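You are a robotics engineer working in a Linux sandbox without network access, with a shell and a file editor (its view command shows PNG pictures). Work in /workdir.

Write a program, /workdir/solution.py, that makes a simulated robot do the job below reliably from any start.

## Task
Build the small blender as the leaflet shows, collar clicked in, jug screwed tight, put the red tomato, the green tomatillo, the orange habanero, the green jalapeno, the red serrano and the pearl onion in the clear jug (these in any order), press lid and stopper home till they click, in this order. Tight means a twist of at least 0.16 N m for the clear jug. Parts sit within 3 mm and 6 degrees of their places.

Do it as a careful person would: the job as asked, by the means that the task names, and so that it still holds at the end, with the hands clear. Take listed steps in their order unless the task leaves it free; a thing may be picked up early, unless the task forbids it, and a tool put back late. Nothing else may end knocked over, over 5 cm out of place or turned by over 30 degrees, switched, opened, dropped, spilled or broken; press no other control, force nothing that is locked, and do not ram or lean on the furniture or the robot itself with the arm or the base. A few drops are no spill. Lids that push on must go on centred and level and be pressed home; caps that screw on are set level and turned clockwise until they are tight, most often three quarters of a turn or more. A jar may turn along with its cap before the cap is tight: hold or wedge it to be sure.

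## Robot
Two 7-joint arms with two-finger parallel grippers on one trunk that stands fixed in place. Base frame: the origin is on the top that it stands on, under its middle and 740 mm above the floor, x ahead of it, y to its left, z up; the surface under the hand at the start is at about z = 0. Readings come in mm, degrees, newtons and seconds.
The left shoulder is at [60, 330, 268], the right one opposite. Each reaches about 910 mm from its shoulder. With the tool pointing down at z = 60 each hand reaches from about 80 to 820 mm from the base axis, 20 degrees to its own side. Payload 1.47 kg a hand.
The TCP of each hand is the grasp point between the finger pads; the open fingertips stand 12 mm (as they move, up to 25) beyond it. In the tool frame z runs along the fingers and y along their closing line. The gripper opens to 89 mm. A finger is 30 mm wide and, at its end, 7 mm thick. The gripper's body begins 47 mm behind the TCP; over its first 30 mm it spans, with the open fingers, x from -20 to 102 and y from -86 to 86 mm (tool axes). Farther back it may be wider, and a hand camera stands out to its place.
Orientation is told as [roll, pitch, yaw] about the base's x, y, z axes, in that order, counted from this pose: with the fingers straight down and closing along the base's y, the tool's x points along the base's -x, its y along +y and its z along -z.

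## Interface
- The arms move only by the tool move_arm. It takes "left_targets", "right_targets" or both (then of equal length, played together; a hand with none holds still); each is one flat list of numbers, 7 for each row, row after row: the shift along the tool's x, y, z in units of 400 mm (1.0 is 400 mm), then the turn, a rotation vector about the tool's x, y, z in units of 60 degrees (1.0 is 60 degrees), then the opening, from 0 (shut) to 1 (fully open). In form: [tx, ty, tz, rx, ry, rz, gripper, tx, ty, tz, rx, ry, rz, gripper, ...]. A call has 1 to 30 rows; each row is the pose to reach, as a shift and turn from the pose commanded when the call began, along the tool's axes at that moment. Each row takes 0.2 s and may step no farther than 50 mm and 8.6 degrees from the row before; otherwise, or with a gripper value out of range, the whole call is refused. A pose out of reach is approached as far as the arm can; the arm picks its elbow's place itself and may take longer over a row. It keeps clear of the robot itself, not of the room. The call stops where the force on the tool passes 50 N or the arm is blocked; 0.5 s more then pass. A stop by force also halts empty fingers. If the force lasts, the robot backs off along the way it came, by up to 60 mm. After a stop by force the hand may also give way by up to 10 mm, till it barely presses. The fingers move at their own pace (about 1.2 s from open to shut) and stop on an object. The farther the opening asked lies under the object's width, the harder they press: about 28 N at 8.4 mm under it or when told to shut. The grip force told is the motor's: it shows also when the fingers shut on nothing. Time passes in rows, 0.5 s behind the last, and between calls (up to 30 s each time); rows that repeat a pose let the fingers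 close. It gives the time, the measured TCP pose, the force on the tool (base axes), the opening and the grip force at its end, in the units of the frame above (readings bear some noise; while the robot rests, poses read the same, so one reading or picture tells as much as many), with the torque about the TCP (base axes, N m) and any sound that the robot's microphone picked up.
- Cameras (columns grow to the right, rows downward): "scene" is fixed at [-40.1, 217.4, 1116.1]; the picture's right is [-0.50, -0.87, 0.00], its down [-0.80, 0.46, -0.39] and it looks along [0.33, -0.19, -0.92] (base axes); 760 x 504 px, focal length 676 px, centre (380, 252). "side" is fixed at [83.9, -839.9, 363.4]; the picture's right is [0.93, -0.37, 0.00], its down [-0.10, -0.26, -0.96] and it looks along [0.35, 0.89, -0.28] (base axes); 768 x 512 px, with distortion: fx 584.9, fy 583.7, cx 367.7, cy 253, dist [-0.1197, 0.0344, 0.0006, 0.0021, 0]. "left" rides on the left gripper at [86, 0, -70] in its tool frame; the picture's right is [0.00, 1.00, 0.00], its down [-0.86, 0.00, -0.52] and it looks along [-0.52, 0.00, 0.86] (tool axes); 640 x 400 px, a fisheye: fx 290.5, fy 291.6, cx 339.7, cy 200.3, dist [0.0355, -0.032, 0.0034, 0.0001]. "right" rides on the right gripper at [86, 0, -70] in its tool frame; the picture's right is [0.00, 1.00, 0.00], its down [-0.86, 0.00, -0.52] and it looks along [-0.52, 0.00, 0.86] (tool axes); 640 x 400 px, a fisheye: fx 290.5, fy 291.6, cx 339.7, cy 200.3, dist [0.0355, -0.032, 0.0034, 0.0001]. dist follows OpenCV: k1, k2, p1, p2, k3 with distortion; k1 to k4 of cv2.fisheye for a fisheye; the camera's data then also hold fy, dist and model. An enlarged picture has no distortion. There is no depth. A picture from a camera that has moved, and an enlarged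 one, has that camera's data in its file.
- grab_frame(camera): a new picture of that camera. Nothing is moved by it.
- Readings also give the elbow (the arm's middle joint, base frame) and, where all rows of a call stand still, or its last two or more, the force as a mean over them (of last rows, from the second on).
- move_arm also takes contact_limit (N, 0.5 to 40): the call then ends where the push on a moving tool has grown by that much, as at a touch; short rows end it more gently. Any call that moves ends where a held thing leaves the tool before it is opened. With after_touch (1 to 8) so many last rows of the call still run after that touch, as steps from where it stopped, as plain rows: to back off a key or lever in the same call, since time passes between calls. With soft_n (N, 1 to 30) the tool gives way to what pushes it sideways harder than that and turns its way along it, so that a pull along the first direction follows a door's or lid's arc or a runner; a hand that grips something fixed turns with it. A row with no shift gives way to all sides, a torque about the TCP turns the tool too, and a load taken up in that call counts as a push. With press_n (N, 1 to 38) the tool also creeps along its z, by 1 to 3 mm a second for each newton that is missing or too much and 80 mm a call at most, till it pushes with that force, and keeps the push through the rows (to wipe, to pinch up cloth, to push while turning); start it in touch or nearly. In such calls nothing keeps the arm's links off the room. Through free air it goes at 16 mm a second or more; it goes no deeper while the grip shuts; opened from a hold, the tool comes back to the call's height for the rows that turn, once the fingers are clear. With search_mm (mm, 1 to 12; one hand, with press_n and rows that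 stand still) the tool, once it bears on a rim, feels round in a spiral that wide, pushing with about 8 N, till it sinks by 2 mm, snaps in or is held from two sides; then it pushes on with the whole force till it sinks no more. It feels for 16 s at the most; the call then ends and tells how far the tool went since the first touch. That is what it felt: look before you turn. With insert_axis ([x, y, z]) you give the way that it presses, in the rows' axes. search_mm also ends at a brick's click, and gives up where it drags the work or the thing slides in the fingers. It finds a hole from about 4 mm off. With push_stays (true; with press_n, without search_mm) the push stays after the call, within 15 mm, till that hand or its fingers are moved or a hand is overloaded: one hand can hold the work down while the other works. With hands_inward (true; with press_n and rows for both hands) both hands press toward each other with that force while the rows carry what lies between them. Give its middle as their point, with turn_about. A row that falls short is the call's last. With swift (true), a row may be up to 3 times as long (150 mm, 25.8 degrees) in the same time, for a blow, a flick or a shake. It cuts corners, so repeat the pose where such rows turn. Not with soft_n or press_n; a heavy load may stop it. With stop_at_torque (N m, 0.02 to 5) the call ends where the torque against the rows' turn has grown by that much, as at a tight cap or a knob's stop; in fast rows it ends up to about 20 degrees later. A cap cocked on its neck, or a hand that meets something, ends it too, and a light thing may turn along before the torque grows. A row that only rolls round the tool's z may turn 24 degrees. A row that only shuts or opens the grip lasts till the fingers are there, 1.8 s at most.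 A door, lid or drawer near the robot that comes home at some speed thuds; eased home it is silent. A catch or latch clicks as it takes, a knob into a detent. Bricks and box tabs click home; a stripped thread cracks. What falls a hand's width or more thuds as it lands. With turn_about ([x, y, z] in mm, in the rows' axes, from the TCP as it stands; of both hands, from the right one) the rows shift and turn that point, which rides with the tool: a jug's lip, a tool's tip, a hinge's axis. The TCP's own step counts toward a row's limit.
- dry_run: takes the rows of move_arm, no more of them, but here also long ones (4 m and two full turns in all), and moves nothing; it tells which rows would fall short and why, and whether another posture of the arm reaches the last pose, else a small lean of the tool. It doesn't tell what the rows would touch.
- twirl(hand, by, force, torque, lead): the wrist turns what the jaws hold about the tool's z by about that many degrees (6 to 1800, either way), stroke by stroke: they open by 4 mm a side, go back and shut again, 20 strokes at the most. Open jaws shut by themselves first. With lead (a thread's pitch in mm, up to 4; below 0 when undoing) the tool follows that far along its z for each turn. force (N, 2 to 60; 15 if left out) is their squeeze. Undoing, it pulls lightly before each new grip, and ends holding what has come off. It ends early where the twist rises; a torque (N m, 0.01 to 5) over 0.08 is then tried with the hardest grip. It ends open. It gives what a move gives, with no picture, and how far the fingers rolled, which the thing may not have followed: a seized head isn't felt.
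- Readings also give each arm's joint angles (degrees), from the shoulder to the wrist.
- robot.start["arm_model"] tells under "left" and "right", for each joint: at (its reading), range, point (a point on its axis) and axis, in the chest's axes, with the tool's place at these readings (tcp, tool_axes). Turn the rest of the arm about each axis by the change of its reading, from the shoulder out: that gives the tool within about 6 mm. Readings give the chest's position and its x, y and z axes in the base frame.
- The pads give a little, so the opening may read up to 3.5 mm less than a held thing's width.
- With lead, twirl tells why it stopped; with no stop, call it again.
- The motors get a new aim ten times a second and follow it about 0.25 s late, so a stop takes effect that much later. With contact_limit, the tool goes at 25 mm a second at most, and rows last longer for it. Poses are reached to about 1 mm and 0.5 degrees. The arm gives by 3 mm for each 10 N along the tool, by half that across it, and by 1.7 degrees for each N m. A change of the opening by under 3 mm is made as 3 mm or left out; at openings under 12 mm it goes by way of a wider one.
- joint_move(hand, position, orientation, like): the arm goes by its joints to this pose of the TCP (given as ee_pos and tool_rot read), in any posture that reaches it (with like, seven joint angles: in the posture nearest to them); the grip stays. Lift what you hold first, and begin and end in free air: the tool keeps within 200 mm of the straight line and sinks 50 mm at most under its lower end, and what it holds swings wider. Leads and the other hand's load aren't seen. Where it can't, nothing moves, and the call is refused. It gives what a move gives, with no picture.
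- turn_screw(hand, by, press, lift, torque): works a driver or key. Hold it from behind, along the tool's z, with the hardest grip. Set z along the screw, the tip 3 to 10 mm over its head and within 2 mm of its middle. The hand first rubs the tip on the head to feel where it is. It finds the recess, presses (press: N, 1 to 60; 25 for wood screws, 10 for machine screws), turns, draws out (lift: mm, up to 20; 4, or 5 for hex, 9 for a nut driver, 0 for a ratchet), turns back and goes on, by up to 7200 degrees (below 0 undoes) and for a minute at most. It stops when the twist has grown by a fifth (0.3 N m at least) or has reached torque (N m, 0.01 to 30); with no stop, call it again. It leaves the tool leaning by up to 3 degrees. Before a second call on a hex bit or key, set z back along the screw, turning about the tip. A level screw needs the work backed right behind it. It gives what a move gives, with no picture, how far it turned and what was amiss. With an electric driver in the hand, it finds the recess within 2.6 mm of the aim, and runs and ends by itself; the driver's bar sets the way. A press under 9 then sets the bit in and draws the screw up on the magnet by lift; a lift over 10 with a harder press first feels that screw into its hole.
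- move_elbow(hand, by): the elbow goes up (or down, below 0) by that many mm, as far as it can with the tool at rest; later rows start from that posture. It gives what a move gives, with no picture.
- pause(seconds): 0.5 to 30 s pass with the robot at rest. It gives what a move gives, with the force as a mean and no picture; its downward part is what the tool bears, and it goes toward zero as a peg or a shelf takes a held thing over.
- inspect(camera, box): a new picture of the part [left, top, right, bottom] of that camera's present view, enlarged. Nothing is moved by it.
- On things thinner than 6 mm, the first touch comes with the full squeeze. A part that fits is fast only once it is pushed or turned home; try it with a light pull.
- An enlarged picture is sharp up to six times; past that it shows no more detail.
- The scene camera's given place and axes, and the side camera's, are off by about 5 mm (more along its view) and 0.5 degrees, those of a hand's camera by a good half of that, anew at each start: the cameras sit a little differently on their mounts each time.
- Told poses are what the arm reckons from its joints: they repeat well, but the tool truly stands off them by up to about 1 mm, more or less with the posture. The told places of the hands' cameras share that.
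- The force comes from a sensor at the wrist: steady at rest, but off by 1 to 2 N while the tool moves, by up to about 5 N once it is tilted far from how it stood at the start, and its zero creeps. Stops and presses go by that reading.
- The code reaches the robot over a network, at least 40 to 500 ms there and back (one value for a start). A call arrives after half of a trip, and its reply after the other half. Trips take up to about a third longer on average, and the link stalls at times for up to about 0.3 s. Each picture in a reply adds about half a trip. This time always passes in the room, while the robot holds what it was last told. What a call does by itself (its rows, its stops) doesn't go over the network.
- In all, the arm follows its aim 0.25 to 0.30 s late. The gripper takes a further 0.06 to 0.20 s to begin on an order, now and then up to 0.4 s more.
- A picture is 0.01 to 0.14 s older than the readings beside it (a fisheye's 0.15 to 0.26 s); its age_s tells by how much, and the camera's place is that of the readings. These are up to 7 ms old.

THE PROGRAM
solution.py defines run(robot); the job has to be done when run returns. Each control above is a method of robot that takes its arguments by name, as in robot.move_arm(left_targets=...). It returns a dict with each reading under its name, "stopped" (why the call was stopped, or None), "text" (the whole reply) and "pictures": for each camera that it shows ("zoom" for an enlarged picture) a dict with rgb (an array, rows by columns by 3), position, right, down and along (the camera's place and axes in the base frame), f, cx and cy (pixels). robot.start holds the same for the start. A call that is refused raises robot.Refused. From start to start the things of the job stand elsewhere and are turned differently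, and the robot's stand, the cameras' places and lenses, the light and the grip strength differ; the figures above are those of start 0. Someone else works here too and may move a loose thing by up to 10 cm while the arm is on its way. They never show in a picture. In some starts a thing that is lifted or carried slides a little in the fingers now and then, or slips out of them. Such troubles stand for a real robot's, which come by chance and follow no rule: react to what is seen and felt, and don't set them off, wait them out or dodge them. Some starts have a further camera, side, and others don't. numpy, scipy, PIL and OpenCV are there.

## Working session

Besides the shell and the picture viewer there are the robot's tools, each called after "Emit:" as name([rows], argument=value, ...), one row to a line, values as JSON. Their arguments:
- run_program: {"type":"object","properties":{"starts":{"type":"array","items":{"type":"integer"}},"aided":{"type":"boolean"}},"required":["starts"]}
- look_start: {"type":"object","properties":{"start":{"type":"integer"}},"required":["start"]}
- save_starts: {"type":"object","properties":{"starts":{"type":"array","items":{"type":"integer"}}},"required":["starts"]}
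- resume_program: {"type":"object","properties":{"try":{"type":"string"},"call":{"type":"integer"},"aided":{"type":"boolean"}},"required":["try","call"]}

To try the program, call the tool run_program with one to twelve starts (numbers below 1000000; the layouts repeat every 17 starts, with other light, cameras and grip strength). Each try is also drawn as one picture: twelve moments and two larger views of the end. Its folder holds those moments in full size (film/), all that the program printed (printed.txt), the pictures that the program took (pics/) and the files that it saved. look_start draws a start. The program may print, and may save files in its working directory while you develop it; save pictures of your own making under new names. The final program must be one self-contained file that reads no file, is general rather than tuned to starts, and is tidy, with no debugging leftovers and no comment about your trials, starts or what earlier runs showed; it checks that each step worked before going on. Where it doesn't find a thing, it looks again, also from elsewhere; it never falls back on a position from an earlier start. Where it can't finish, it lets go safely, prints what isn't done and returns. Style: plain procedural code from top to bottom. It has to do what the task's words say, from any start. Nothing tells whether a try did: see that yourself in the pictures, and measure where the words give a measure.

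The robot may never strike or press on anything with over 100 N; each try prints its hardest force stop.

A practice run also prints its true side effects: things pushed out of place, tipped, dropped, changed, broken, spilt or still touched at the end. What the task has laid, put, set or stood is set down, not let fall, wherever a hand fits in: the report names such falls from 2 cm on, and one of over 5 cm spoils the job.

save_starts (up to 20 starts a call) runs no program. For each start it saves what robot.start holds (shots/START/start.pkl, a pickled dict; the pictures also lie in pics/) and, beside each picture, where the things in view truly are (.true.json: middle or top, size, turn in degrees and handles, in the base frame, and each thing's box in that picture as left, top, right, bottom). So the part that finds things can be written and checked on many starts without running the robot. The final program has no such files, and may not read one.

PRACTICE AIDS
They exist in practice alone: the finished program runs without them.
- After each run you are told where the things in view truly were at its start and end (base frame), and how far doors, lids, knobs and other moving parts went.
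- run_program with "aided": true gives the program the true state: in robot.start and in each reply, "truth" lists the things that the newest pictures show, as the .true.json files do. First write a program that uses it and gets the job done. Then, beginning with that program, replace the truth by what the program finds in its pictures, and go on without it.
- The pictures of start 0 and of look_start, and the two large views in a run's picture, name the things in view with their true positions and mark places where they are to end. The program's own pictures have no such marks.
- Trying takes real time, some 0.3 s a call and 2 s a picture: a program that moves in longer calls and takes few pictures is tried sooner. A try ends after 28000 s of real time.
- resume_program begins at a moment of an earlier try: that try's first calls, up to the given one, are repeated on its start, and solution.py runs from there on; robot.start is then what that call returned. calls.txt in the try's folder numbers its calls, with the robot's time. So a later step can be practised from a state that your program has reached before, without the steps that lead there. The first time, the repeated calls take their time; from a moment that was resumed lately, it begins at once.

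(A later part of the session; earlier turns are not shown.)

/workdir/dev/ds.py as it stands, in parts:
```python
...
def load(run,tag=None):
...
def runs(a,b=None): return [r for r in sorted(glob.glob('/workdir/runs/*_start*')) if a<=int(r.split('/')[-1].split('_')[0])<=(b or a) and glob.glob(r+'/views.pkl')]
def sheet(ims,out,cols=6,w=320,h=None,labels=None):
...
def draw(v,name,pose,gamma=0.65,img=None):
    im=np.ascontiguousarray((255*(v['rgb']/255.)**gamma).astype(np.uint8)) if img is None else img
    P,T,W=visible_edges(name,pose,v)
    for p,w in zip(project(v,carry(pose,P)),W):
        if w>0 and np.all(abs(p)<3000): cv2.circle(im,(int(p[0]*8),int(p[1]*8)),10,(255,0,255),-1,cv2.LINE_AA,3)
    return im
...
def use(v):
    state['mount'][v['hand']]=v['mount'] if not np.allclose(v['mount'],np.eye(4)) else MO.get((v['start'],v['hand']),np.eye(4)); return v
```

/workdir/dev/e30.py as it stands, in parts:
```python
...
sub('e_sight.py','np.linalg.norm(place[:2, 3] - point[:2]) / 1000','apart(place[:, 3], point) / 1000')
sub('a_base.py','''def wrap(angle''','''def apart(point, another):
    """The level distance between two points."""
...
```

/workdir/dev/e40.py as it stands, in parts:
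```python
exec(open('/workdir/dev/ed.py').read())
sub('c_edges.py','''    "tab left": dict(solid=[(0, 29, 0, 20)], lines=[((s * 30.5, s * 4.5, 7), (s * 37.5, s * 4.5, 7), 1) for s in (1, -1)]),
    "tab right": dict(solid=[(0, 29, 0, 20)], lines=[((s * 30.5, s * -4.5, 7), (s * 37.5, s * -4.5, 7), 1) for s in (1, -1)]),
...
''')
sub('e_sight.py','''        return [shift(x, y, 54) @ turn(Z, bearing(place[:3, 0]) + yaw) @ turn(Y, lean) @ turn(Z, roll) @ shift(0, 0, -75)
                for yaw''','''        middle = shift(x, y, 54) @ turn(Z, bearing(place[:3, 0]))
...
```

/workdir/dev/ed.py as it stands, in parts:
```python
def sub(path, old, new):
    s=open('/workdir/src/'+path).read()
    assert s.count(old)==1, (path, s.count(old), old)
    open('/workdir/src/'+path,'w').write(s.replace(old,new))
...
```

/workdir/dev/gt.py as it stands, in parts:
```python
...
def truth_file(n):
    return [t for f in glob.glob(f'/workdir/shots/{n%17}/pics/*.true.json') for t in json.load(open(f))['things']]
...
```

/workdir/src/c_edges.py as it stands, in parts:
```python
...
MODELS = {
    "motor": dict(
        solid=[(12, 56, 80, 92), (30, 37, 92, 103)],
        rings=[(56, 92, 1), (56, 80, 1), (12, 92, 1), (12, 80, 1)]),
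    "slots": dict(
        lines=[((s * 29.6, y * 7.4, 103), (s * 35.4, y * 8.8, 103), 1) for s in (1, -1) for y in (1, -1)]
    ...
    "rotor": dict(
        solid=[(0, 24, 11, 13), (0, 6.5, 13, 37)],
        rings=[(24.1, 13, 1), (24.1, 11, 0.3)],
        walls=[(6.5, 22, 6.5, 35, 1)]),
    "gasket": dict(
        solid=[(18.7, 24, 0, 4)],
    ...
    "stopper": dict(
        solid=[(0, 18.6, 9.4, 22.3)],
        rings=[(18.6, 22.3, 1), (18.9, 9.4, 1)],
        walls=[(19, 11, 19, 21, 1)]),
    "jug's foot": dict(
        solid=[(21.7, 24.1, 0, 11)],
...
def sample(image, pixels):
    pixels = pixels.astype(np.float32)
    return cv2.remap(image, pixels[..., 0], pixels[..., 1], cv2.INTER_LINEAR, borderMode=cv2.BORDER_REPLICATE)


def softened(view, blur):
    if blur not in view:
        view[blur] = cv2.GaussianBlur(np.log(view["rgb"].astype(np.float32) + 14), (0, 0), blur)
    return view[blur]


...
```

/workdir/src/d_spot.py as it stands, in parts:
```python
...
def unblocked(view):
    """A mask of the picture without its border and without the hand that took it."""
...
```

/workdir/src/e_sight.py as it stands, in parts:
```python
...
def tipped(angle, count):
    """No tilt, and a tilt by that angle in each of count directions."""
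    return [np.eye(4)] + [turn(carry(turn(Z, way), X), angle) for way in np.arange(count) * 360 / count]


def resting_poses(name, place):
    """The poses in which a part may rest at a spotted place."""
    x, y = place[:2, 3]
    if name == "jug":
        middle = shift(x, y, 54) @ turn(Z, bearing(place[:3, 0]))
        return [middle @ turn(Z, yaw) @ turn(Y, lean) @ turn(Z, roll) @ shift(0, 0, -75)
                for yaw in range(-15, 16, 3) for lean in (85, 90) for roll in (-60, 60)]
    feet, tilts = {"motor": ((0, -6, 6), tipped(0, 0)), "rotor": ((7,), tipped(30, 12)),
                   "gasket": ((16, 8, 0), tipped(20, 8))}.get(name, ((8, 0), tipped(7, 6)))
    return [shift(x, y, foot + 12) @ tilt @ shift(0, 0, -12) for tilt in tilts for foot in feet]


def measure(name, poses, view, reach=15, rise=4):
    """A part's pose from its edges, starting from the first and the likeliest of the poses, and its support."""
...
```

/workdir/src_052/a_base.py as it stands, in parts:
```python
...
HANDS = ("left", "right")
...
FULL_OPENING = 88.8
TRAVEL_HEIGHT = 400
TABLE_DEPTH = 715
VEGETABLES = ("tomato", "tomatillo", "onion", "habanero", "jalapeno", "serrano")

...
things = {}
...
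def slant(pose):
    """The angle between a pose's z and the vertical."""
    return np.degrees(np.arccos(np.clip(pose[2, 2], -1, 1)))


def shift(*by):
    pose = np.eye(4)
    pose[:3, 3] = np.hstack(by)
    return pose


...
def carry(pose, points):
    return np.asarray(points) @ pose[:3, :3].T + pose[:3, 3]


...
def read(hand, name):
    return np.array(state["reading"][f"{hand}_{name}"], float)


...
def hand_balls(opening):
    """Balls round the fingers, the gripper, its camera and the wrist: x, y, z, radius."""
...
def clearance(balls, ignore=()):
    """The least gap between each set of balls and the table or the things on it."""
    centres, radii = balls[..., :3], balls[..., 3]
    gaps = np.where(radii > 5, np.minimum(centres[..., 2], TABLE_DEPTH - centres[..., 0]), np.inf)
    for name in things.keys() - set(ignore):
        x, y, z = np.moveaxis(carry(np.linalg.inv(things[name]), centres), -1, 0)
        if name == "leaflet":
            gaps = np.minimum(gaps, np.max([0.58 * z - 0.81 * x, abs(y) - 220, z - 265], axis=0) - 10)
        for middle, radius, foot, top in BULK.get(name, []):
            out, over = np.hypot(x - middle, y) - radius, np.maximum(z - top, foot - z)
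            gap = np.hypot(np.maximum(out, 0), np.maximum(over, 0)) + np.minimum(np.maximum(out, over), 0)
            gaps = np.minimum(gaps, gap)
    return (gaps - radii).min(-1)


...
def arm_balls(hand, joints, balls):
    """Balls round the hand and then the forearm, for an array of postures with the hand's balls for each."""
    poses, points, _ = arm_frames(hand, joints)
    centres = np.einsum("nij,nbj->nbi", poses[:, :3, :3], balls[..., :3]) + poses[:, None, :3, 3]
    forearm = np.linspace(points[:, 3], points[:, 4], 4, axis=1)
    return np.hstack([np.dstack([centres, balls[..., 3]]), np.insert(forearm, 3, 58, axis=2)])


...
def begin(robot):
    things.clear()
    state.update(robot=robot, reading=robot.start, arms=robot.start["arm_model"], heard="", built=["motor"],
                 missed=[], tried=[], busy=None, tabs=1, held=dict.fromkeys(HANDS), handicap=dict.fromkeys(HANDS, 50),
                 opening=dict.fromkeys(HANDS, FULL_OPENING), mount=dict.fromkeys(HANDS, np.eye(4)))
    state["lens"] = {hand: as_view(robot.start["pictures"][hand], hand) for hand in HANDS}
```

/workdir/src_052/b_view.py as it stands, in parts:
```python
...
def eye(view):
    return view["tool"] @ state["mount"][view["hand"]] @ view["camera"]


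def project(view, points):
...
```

View /workdir/runs/053_start5/film.png

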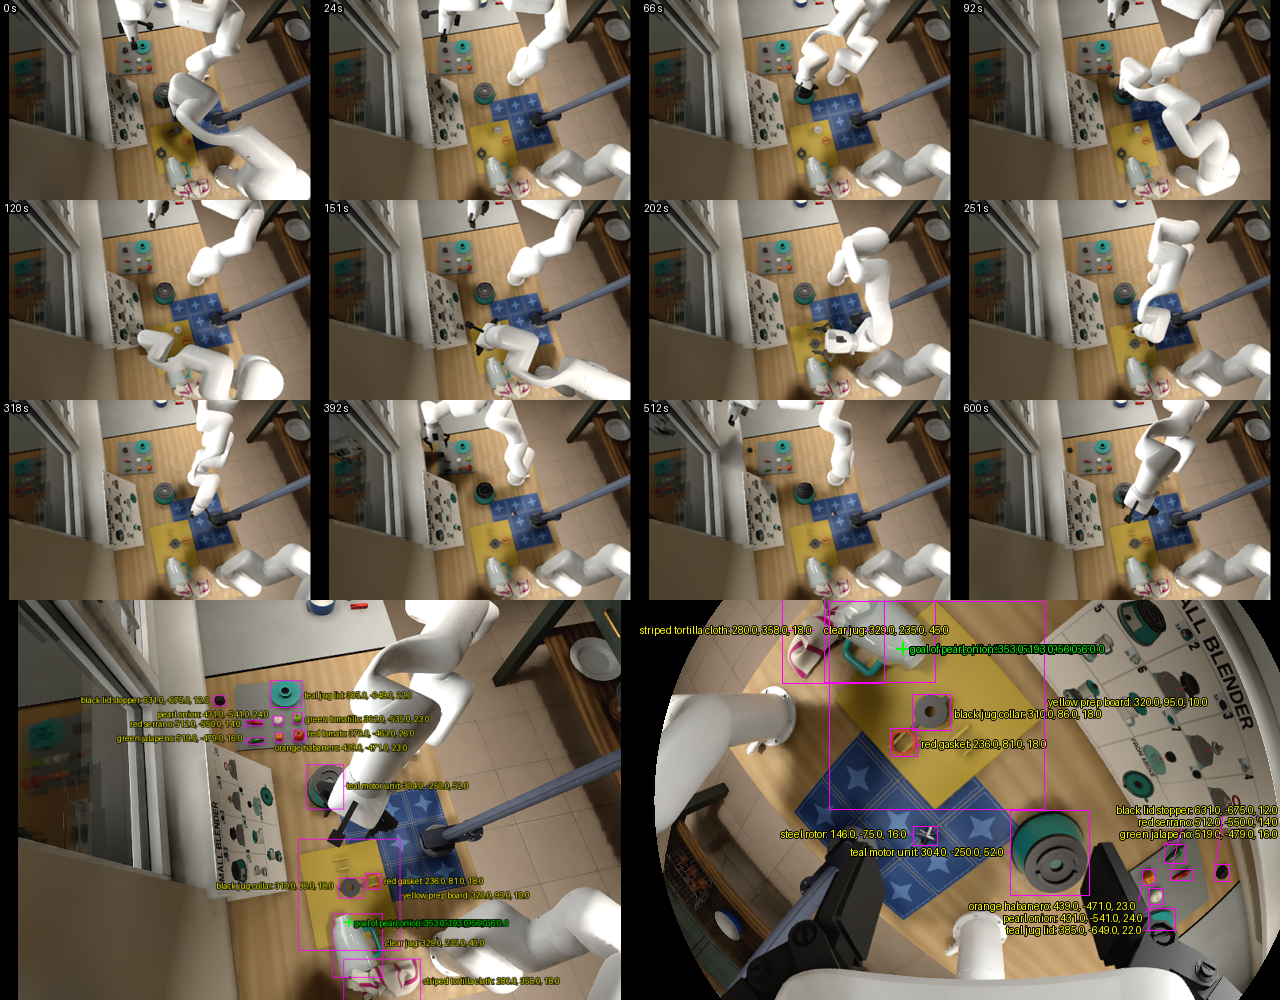

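```bash
cd /workdir && cat > dev/t60.py <<'E'
exec(open('/workdir/dev/ds.py').read())
import json
for n in range(17):
    T=truth_file(n); d={}
    for t in T:
        if any(k in t['name'] for k in('window','leaflet','cloth')): d[t['name']]=(t.get('centre'),t.get('size'),t.get('tilt'))
    print(n,d)
begin(type('R',(),dict(start=pickle.load(open('/workdir/shots/5/start.pkl','rb')))))
for j in [[-38, 21, 3, 81, 14, 58, -39],[-27, 23, -2, 95, -6, 49, 31],[-34, 40, 0, 71, 6, 66, 83],[-31, 27, -1, 97, 2, 43, 3],[-38, 35, 2, 85, 14, 54, -71],[-34, 43, 0, 65, 6, 69, 66],[-39, 41, 4, 70, 13, 64, -100]]:
    b=arm_balls('right',np.array([j],float),hand_balls(88.8)[None])[0]
    i=np.argsort(-(b[:,0]+b[:,3]))[:2]; print(j,[(b[k].round(),round(b[k,0]+b[k,3])) for k in i])
vs=load('/workdir/runs/053_start5','survey')[:6]
sheet([v['rgb'] for v in vs],'m1.png',2,640,400)
E
OMP_NUM_THREADS=1 python dev/t60.py | cut -c1-330
```

```text
0 {'blender leaflet': ([620.0, 102.0, 133.0], [420.0, 193.0, 265.0], 0)}
1 {'blender leaflet': ([630.0, -158.0, 133.0], [420.0, 193.0, 265.0], 0)}
2 {'blender leaflet': ([566.0, -129.0, 133.0], [420.0, 193.0, 265.0], 0)}
3 {}
4 {'blender leaflet': ([628.0, 102.0, 133.0], [420.0, 193.0, 265.0], 0)}
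5 {'window handle': ([729.0, -593.0, 534.0], None, None)}
6 {'blender leaflet': ([629.0, -124.0, 133.0], [420.0, 193.0, 265.0], 0)}
7 {}
8 {}
9 {'blender leaflet': ([605.0, -240.0, 133.0], [420.0, 193.0, 265.0], 0)}
10 {'blender leaflet': ([614.0, -122.0, 133.0], [420.0, 193.0, 265.0], 0)}
11 {}
12 {'blender leaflet': ([624.0, 63.0, 133.0], [420.0, 193.0, 265.0], 0)}
13 {'blender leaflet': ([625.0, 30.0, 133.0], [420.0, 193.0, 265.0], 0)}
14 {}
15 {'blender leaflet': ([617.0, 205.0, 133.0], [420.0, 193.0, 265.0], 0)}
16 {'blender leaflet': ([620.0, -259.0, 133.0], [420.0, 193.0, 265.0], 0)}
[-38, 21, 3, 81, 14, 58, -39] [(array([ 669., -680.,  433.,   27.]), 696), (array([ 624., -678.,  448.,   22.]), 646)]
[-27, 23, -2, 95, -6, 49, 31] [(array([ 657., -602.,  245.,   17.]), 674), (array([ 652., -597.,  270.,   17.]), 669)]
[-34, 40, 0, 71, 6, 66, 83] [(array([ 679., -721.,  213.,   17.]), 696), (array([ 676., -722.,  239.,   17.]), 693)]
[-31, 27, -1, 97, 2, 43, 3] [(array([ 654., -705.,  250.,   27.]), 681), (array([ 634., -604.,  198.,   17.]), 651)]
[-38, 35, 2, 85, 14, 54, -71] [(array([ 664., -654.,  238.,   27.]), 691), (array([ 626., -673.,  260.,   22.]), 648)]
[-34, 43, 0, 65, 6, 69, 66] [(array([ 696., -708.,  221.,   17.]), 713), (array([ 693., -709.,  246.,   17.]), 710)]
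[-39, 41, 4, 70, 13, 64, -100] [(array([ 685., -733.,  221.,   17.]), 702), (array([ 679., -737.,  246.,   17.]), 696)]
```

View /workdir/my/m1.png

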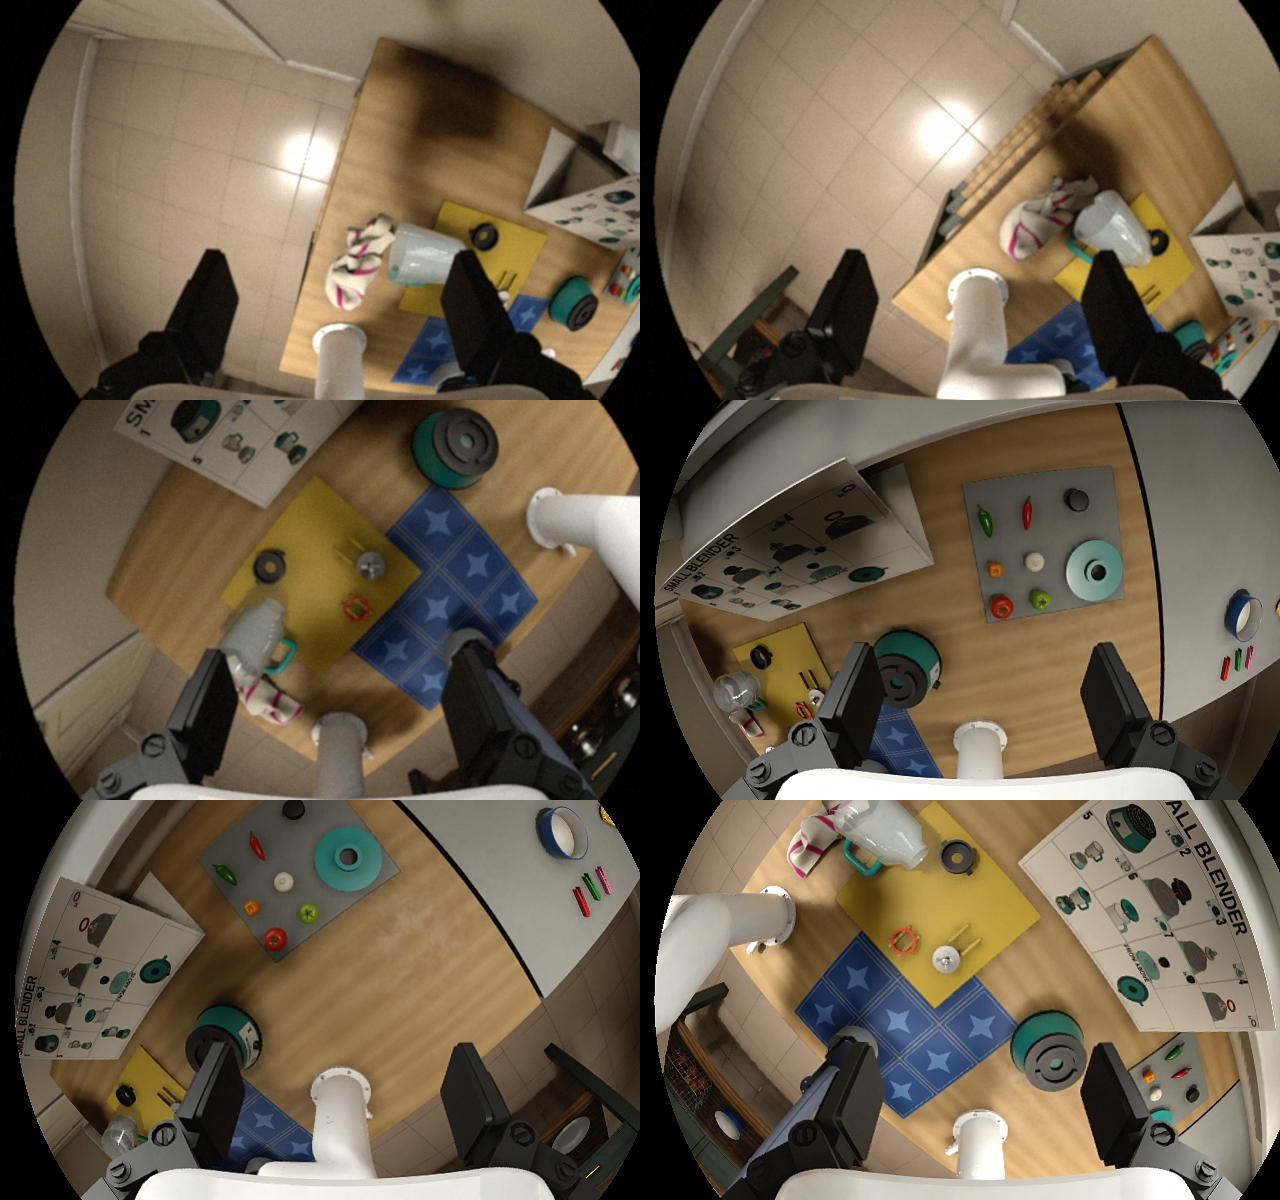

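```bash
cd /workdir && cat > dev/t61.py <<'E'
exec(open('/workdir/dev/ds.py').read())
# cross-section (x,z) edge accumulation along y for several views
out=[]
for st,ys in (5,(-750,-450)),(6,(-750,-450)),(2,(-750,-450)),(1,(-750,-450)),(4,(-600,-200)),(8,(-750,-450)):
    vs=load(f'/workdir/runs/053_start{st}','survey|$|far')
    xs=np.arange(600,850.);zs=np.arange(350,-30,-1.)
    acc=np.zeros((len(zs),len(xs)));n=acc.copy()
    for v in vs:
        if v['hand']!='right' or v.get('model')!='fisheye': continue
        use(v); im=softened(v,0.7); a=0;m=0
        for y in np.linspace(*ys,12):
            P=np.stack(np.broadcast_arrays(xs[None],y,zs[:,None]),-1); px=project(v,P)
            ok=sample(unblocked(v),px)*(np.hypot(px[...,0]-v['cx'],px[...,1]-v['cy'])<310)
            a=a+sample(im,px)*ok[...,None]; m=m+ok
        a=a/np.maximum(m,1)[...,None]; g=np.linalg.norm(np.gradient(a,axis=(0,1)),axis=(0,3)); ok=ndimage.minimum_filter(m,5)==ndimage.maximum_filter(m,5); ok&=m>3
        acc+=g/(g+0.02)*ok; n+=ok
    im=np.dstack([255*acc/np.maximum(n,2)*1.5]*3); im=cv2.resize(np.clip(im,0,255).astype(np.uint8),None,fx=1.6,fy=1.6)
    for x in range(600,850,50): cv2.line(im,(int((x-600)*1.6),0),(int((x-600)*1.6),700),(255,0,0),1); cv2.putText(im,str(x),(int((x-600)*1.6),30),0,0.4,(255,255,0))
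    for z in range(0,350,50): cv2.line(im,(0,int((350-z)*1.6)),(20,int((350-z)*1.6)),(255,0,0),1); cv2.putText(im,str(z),(20,int((350-z)*1.6)),0,0.4,(255,255,0))
    out.append(im)
sheet(out,'m1.png',3,400,608,[5,6,2,1,4,8])
E
OMP_NUM_THREADS=1 python dev/t61.py
```

```text
(no output)
```

View /workdir/my/m1.png

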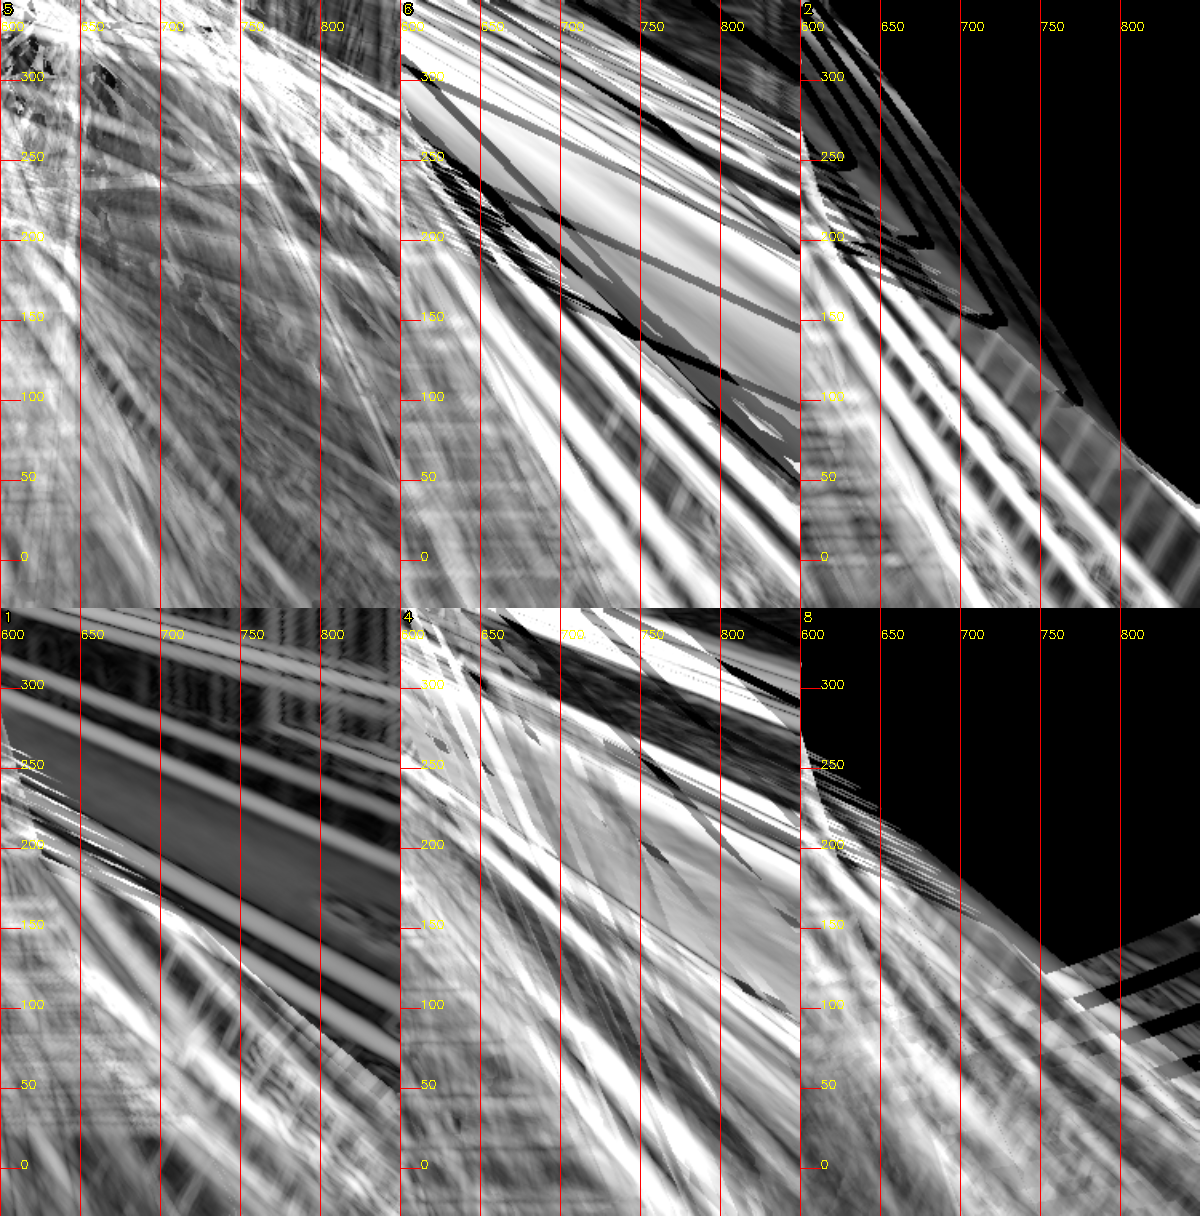

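```bash
cd /workdir && cat > dev/t62.py <<'E'
exec(open('/workdir/dev/ds.py').read())
out=[];lab=[]
for st,w in (5,700),(6,750):
    vs=[v for v in load(f'/workdir/runs/053_start{st}') if v['hand']=='right' and v.get('model')=='fisheye']
    vs.sort(key=lambda v:-eye(use(v))[0,3])
    for v in vs[:3]:
        use(v); im=np.ascontiguousarray((255*(v['rgb']/255.)**0.7).astype(np.uint8))
        for (x,z),c in ((w,0),(255,0,0)),((w-60,160),(0,255,0)),((w-60,130),(0,0,255)):
            for p in project(v,np.array([(x,y,z) for y in range(-1100,400,40)],float)): cv2.circle(im,(int(p[0]),int(p[1])),1,c,-1)
        out.append(im);lab.append(f"{st} {eye(v)[:3,3].round()}")
sheet(out,'m1.png',2,640,400,lab)
E
OMP_NUM_THREADS=1 python dev/t62.py
```

```text
(no output)
```

View /workdir/my/m1.png

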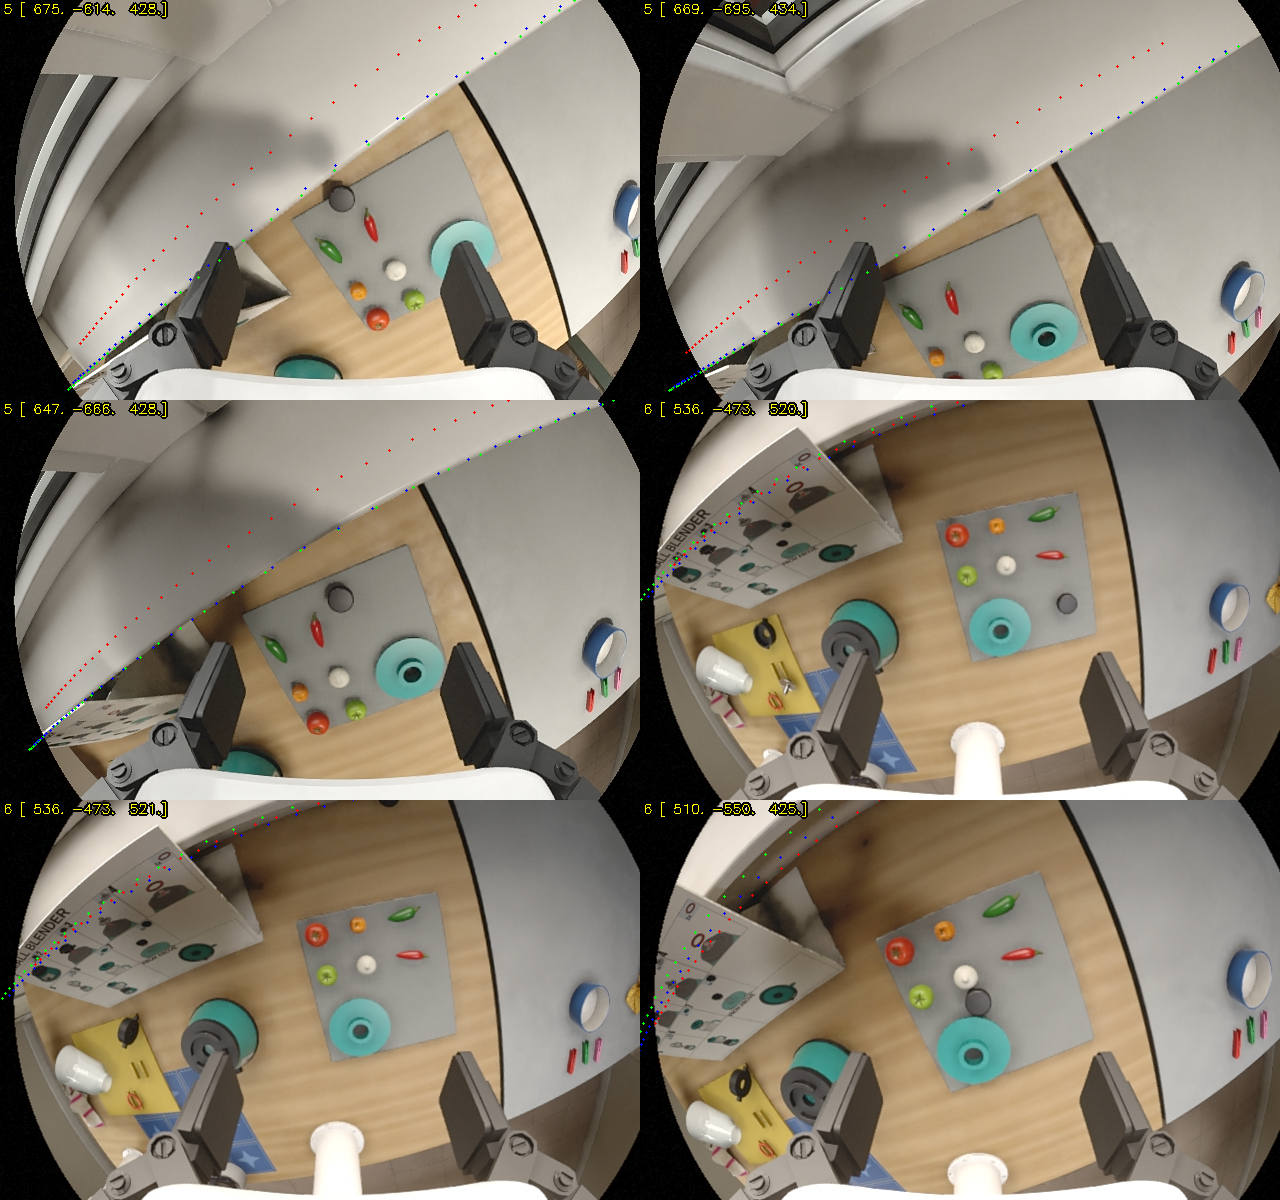

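```bash
cd /workdir && cat > dev/t63.py <<'E'
exec(open('/workdir/dev/ds.py').read())
D=[]
for r in runs(53):
    for v in load(r,'near|far'):
        n=v['tag'].split()[1]; v['name']=n; v['t']=v['raw'][n]; D.append(v)
pickle.dump(D,open('/workdir/my/fallen.pkl','wb'))
print(len(D))
for n,f in ('collar','m1.png'),('rotor','m2.png'),('stopper','m3.png'):
    vs=[v for v in D if v['name']==n and v['tag'].startswith('near') and v['t']['tilt']>20]
    sheet([255*(v['rgb']/255)**0.7 for v in vs],f,7,180,180,[f"{v['start']} {v['t']['tilt']}" for v in vs])
a=[cv2.imread(f'/workdir/my/m{i}.png') for i in (1,2,3)]; cv2.imwrite('/workdir/my/m1.png',np.vstack(a))
E
OMP_NUM_THREADS=1 python dev/t63.py
```

```text
177
```

View /workdir/my/m1.png

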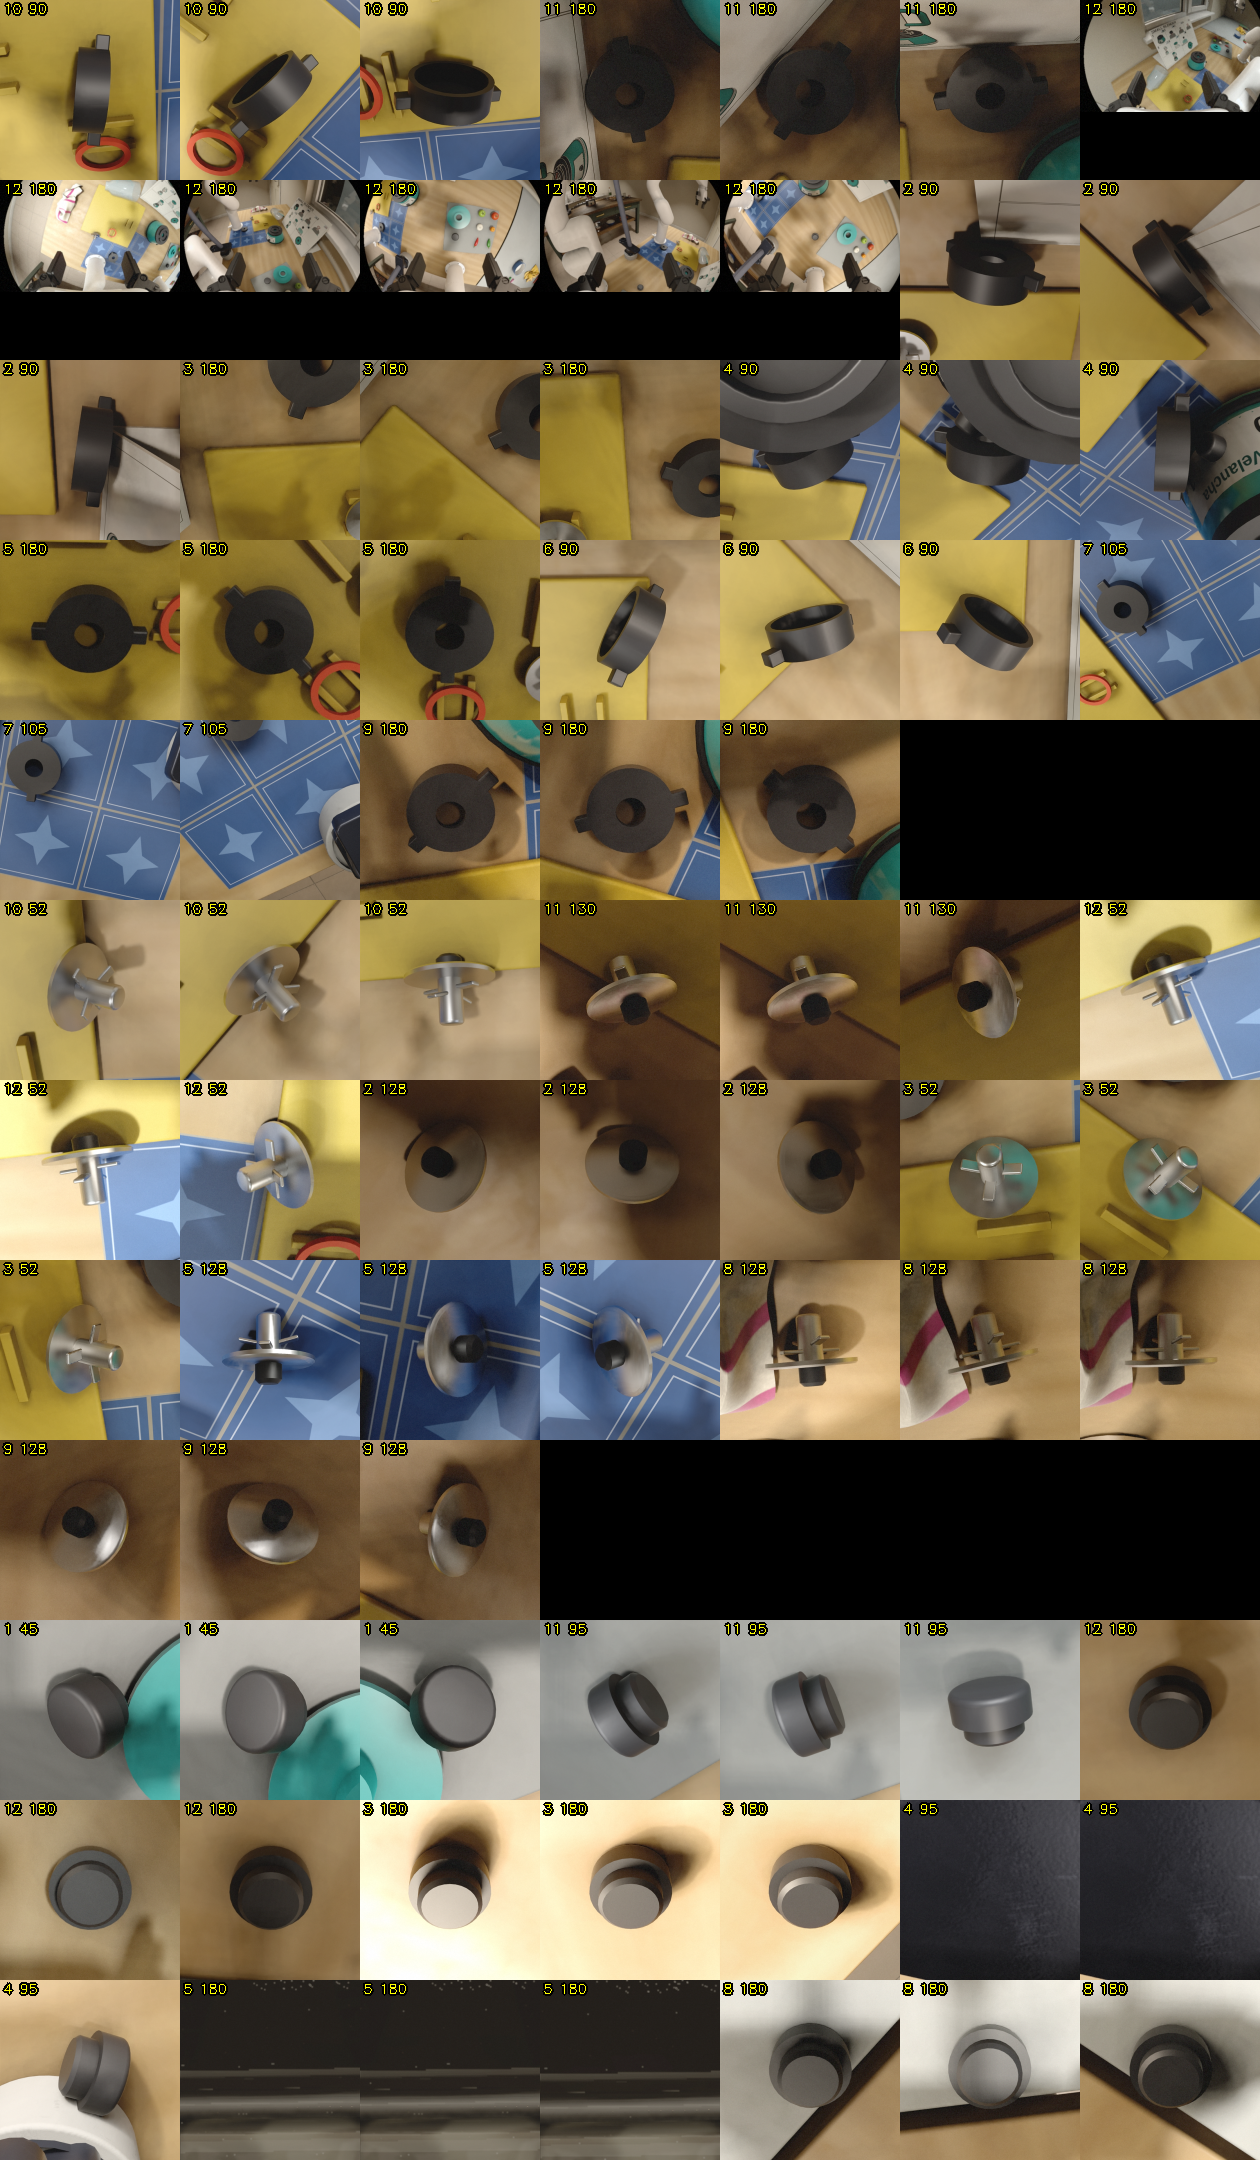

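```bash
cd /workdir && cat > dev/e41.py <<'E'
exec(open('/workdir/dev/ed.py').read())
sub('a_base.py','TABLE_DEPTH = 715\n','')
sub('a_base.py','''    """The least gap between each set of balls and the table or the things on it."""
    centres, radii = balls[..., :3], balls[..., 3]
    gaps = np.where(radii > 5, np.minimum(centres[..., 2], TABLE_DEPTH - centres[..., 0]), np.inf)
''','''    """The least gap between each set of balls and the table, the things on it or the sill behind the leaflet."""
    centres, radii = balls[..., :3], balls[..., 3]
    sill = min(things["leaflet"][0, 3] + 150, 685) if "leaflet" in things else 620
    gaps = np.minimum(np.where(radii > 5, centres[..., 2], np.inf), sill - centres[..., 0])
''')
sub('a_base.py','''                 missed=[], tried=[], busy=None, tabs=1, held=dict.fromkeys(HANDS), handicap=dict.fromkeys(HANDS, 50),
                 opening=dict.fromkeys(HANDS, FULL_OPENING), mount=dict.fromkeys(HANDS, np.eye(4)))
''','''                 missed=[], tried=[], upset=set(), busy=None, tabs=1, held=dict.fromkeys(HANDS),
                 handicap=dict.fromkeys(HANDS, 50), opening=dict.fromkeys(HANDS, FULL_OPENING),
                 mount=dict.fromkeys(HANDS, np.eye(4)))
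''')
sub('c_edges.py','''        solid=[(0, 24, 11, 13), (0, 6.5, 13, 37)],
        rings=[(24.1, 13, 1), (24.1, 11, 0.3)],
        walls=[(6.5, 22, 6.5, 35, 1)]),
''','''        solid=[(0, 24, 11, 13), (0, 6.5, 13, 37), (0, 7, 0, 11)],
        rings=[(24.1, 13, 1), (24.1, 11, 0.3), (7, 1, 1), (7, 10.8, 1)],
        walls=[(6.5, 22, 6.5, 35, 1), (7, 2, 7, 10, 1)]),
''')
sub('c_edges.py','''        solid=[(0, 18.6, 9.4, 22.3)],
        rings=[(18.6, 22.3, 1), (18.9, 9.4, 1)],
        walls=[(19, 11, 19, 21, 1)]),
''','''        solid=[(0, 18.6, 9.4, 22.3), (0, 14.6, 2.4, 9.4), (0, 12.4, 0, 2.4)],
        rings=[(18.6, 22.3, 1), (18.9, 9.4, 1), (14.6, 2.4, 1), (12.4, 0, 1)],
        walls=[(19, 11, 19, 21, 1), (14.6, 3, 14.6, 9, 1)]),
''')
sub('e_sight.py','''def resting_poses(name, place):
''','''def lowest(name, pose):
    """The height of a part's lowest point."""
    return min(carry(pose, level * Z)[2] - outer * np.hypot(*pose[:2, 2])
               for _, outer, *levels in MODELS[name]["solid"] for level in levels)


def fallen_poses(name, place):
    """Poses of a part that may lie any way up at a spotted place."""
    tilts = [tilt for angle, count in ((0, 1), (25, 8), (52, 14), (92, 18), (128, 14), (155, 8), (180, 1))
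             for tilt in tipped(angle, count)[1:]]
    poses = [tilt @ shift(0, 0, -12) for tilt in tilts]
    return [shift(place[:2, 3], 4 - lowest(name, pose)) @ pose for pose in poses]


def resting_poses(name, place):
''')
E
python dev/e41.py; cat > dev/t64.py <<'E'
exec(open('/workdir/dev/ds.py').read())
import time
D=pickle.load(open('/workdir/my/fallen.pkl','rb'))
bad={(12,'collar'),(3,'collar'),(7,'collar'),(5,'stopper'),(4,'stopper')}
ims=[];lab=[]
for v in D:
    n=v['name']
    if not v['tag'].startswith('near') or (v['start'],n) in bad or v.get('model')=='fisheye': continue
    use(v); c=np.array(v['t']['centre']); t0=time.time()
    pose,sup=measure(n,fallen_poses(n,shift(c+[3,-3,0])),v,12)
    e=carry(pose,Z*{'collar':10,'rotor':18.5,'stopper':12}[n])-c
    ok=abs(slant(pose)-v['t']['tilt'])<10
    print(v['start'],n,v['t']['tilt'],'->',round(slant(pose)),round(sup,2),e.round(1),'' if ok else 'WRONG',round(time.time()-t0,1))
    if v['t']['tilt']>20: ims.append(draw(v,n,pose));lab.append(f"{v['start']} {v['t']['tilt']} {slant(pose):.0f} {sup:.2f}")
o=np.argsort([l.split()[1] for l in lab]); 
sheet(ims[::2],'m1.png',6,240,240,lab[::2])
E
OMP_NUM_THREADS=1 python dev/t64.py | sort -k2,2 -s | awk '{printf "%s | ", $0; if (NR%3==0) print ""}' | sed 's/  */ /g'
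```

```text
10 collar 90 -> 90 0.89 [ 0.1 0.8 -0.8] 0.8 | 10 collar 90 -> 90 0.79 [ 0.2 0.2 -0. ] 0.8 | 10 collar 90 -> 90 0.84 [ 0.2 0. -0.2] 0.8 | 
11 collar 180 -> 180 0.65 [-0. 0. 0.2] 0.8 | 11 collar 180 -> 180 0.61 [ 0.4 -0. -0.2] 0.8 | 11 collar 180 -> 180 0.66 [ 0.3 -0.1 -0.4] 0.8 | 
2 collar 90 -> 90 0.7 [ 0.1 -0. 0.2] 0.7 | 2 collar 90 -> 90 0.71 [-0. 0.1 0.5] 0.8 | 2 collar 90 -> 91 0.81 [0. 3. 3.] 0.7 | 
4 collar 90 -> 90 0.49 [ 0.7 -0. 0.6] 0.7 | 4 collar 90 -> 90 0.59 [ 0.6 -0. 0.6] 0.8 | 4 collar 90 -> 90 0.49 [9.7 7.7 5. ] 0.7 | 
5 collar 180 -> 180 0.77 [ 0.3 -0.4 -0.3] 0.7 | 5 collar 180 -> 180 0.76 [ 0.3 -0.4 -0.2] 0.7 | 5 collar 180 -> 180 0.75 [ 0.3 -0.4 -0.1] 0.7 | 
6 collar 90 -> 90 0.81 [ 0.2 0.2 -0. ] 0.7 | 6 collar 90 -> 90 0.86 [ 0.1 0. -0.2] 0.8 | 6 collar 90 -> 90 0.9 [ 0.1 -0. -0.4] 0.8 | 
8 collar 0 -> 0 0.87 [ 0.4 -0.7 -0.5] 0.8 | 8 collar 0 -> 0 0.91 [ 0.7 -0.8 -0.3] 0.8 | 8 collar 0 -> 0 0.87 [ 0.7 -0.4 -0.5] 0.8 | 
9 collar 180 -> 180 0.76 [-0.2 -0.4 0.1] 0.8 | 9 collar 180 -> 180 0.82 [-0. -0.3 0.2] 0.8 | 9 collar 180 -> 180 0.78 [ 0.3 -0.4 0.1] 0.8 | 
1 rotor 0 -> 1 0.79 [-0.6 0.7 -0. ] 0.6 | 1 rotor 0 -> 0 0.87 [-0.4 0.9 -0.6] 0.6 | 1 rotor 0 -> 0 0.86 [-0.3 0.6 -0.4] 0.6 | 
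10 rotor 52 -> 53 0.8 [-0.3 0.1 -0.1] 0.6 | 10 rotor 52 -> 53 0.76 [-0.3 0.2 0.4] 0.6 | 10 rotor 52 -> 53 0.67 [0.1 1.4 2.7] 0.6 | 
11 rotor 130 -> 127 0.55 [ 2.1 0.1 -3.8] 0.6 | 11 rotor 130 -> 127 0.55 [ 2. 0.3 -4.6] 0.6 | 11 rotor 130 -> 127 0.62 [ 1.5 -2.4 -4.9] 0.6 | 
12 rotor 52 -> 31 0.47 [ 7.7 -6.2 -2.7] WRONG 0.6 | 12 rotor 52 -> 26 0.52 [ 9.7 -5.2 -0.7] WRONG 0.6 | 12 rotor 52 -> 52 0.58 [1.2 3.4 2.5] 0.6 | 
2 rotor 128 -> 129 0.7 [ 1.7 -0.6 1.1] 0.6 | 2 rotor 128 -> 130 0.67 [ 1.6 -0.4 1.3] 0.6 | 2 rotor 128 -> 52 0.74 [10.6 -2.1 7.2] WRONG 0.6 | 
3 rotor 52 -> 53 0.84 [-0.8 0.9 -0.6] 0.6 | 3 rotor 52 -> 53 0.71 [-0.7 1. -0.6] 0.6 | 3 rotor 52 -> 52 0.75 [-0.6 0.7 -0.1] 0.6 | 
5 rotor 128 -> 157 0.47 [15.8 -3.6 8.7] WRONG 0.6 | 5 rotor 128 -> 130 0.56 [-0.5 -0.4 2.9] 0.6 | 5 rotor 128 -> 154 0.52 [-9.5 -4.6 7.4] WRONG 0.6 | 
6 rotor 0 -> 0 0.85 [ 0.1 0.1 -0.7] 0.6 | 6 rotor 0 -> 1 0.86 [ 0.1 -0.1 -0.6] 0.6 | 6 rotor 0 -> 1 0.7 [ 0.8 -0.2 1.2] 0.6 | 
7 rotor 0 -> 0 0.02 [ -9.8 -15.3 -4.5] 0.6 | 7 rotor 0 -> 0 0.04 [-9.8 8.5 -4.3] 0.6 | 7 rotor 0 -> 90 0.13 [-9.8 0. 1.7] WRONG 0.6 | 
8 rotor 128 -> 25 0.52 [ 6.4 -6.1 6.8] WRONG 0.6 | 8 rotor 128 -> 127 0.63 [ 4.7 -0.9 4.5] 0.6 | 8 rotor 128 -> 93 0.48 [-4.9 1. 11.4] WRONG 0.6 | 
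9 rotor 128 -> 126 0.71 [ 0.2 -1.2 1. ] 0.6 | 9 rotor 128 -> 129 0.65 [ 1. -1.2 1.6] 0.6 | 9 rotor 128 -> 128 0.66 [0.9 0.1 0.2] 0.6 | 
1 stopper 45 -> 25 0.59 [ 1.3 4.1 -4. ] WRONG 0.6 | 1 stopper 45 -> 0 0.56 [ 1.4 1.8 -6. ] WRONG 0.6 | 1 stopper 45 -> 25 0.66 [ 2.2 -0.3 1.3] WRONG 0.6 | 
10 stopper 0 -> 0 0.79 [-0.5 0.6 -0. ] 0.6 | 10 stopper 0 -> 1 0.89 [0.3 0.4 1.3] 0.6 | 10 stopper 0 -> 0 0.78 [0. 0.4 0.4] 0.6 | 
11 stopper 95 -> 94 0.66 [-0. -0. 0.1] 0.6 | 11 stopper 95 -> 94 0.54 [ 0.1 0.4 -0.3] 0.6 | 11 stopper 95 -> 91 0.65 [ 0.3 0.2 -0.9] 0.6 | 
12 stopper 180 -> 180 0.83 [ 0.2 -0.5 0.8] 0.6 | 12 stopper 180 -> 179 0.9 [ 0.5 -0.5 0.5] 0.6 | 12 stopper 180 -> 179 0.84 [0.1 0. 0.7] 0.6 | 
2 stopper 0 -> 0 0.72 [-0.2 0.6 -0.2] 0.6 | 2 stopper 0 -> 1 0.93 [-0.7 0.4 1. ] 0.6 | 2 stopper 0 -> 0 0.8 [-0.1 0.3 -0.1] 0.6 | 
3 stopper 180 -> 180 0.8 [-0.5 -0.1 1.2] 0.6 | 3 stopper 180 -> 180 0.86 [-0.3 -0.1 0.7] 0.6 | 3 stopper 180 -> 180 0.88 [ 0.1 -0.3 0.9] 0.6 | 
7 stopper 0 -> 0 0.01 [-7.6 1.8 -3.8] 0.6 | 7 stopper 0 -> 0 0.01 [ 2.7 -15. -3.9] 0.6 | 7 stopper 0 -> 0 0.01 [ 8.7 -5.9 -3.8] 0.6 | 
8 stopper 180 -> 25 0.81 [-2.6 -0.9 1. ] WRONG 0.6 | 8 stopper 180 -> 179 0.85 [-0.1 -0.5 1.1] 0.6 | 8 stopper 180 -> 180 0.88 [-0. -0.2 0.9] 0.7 | 
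```

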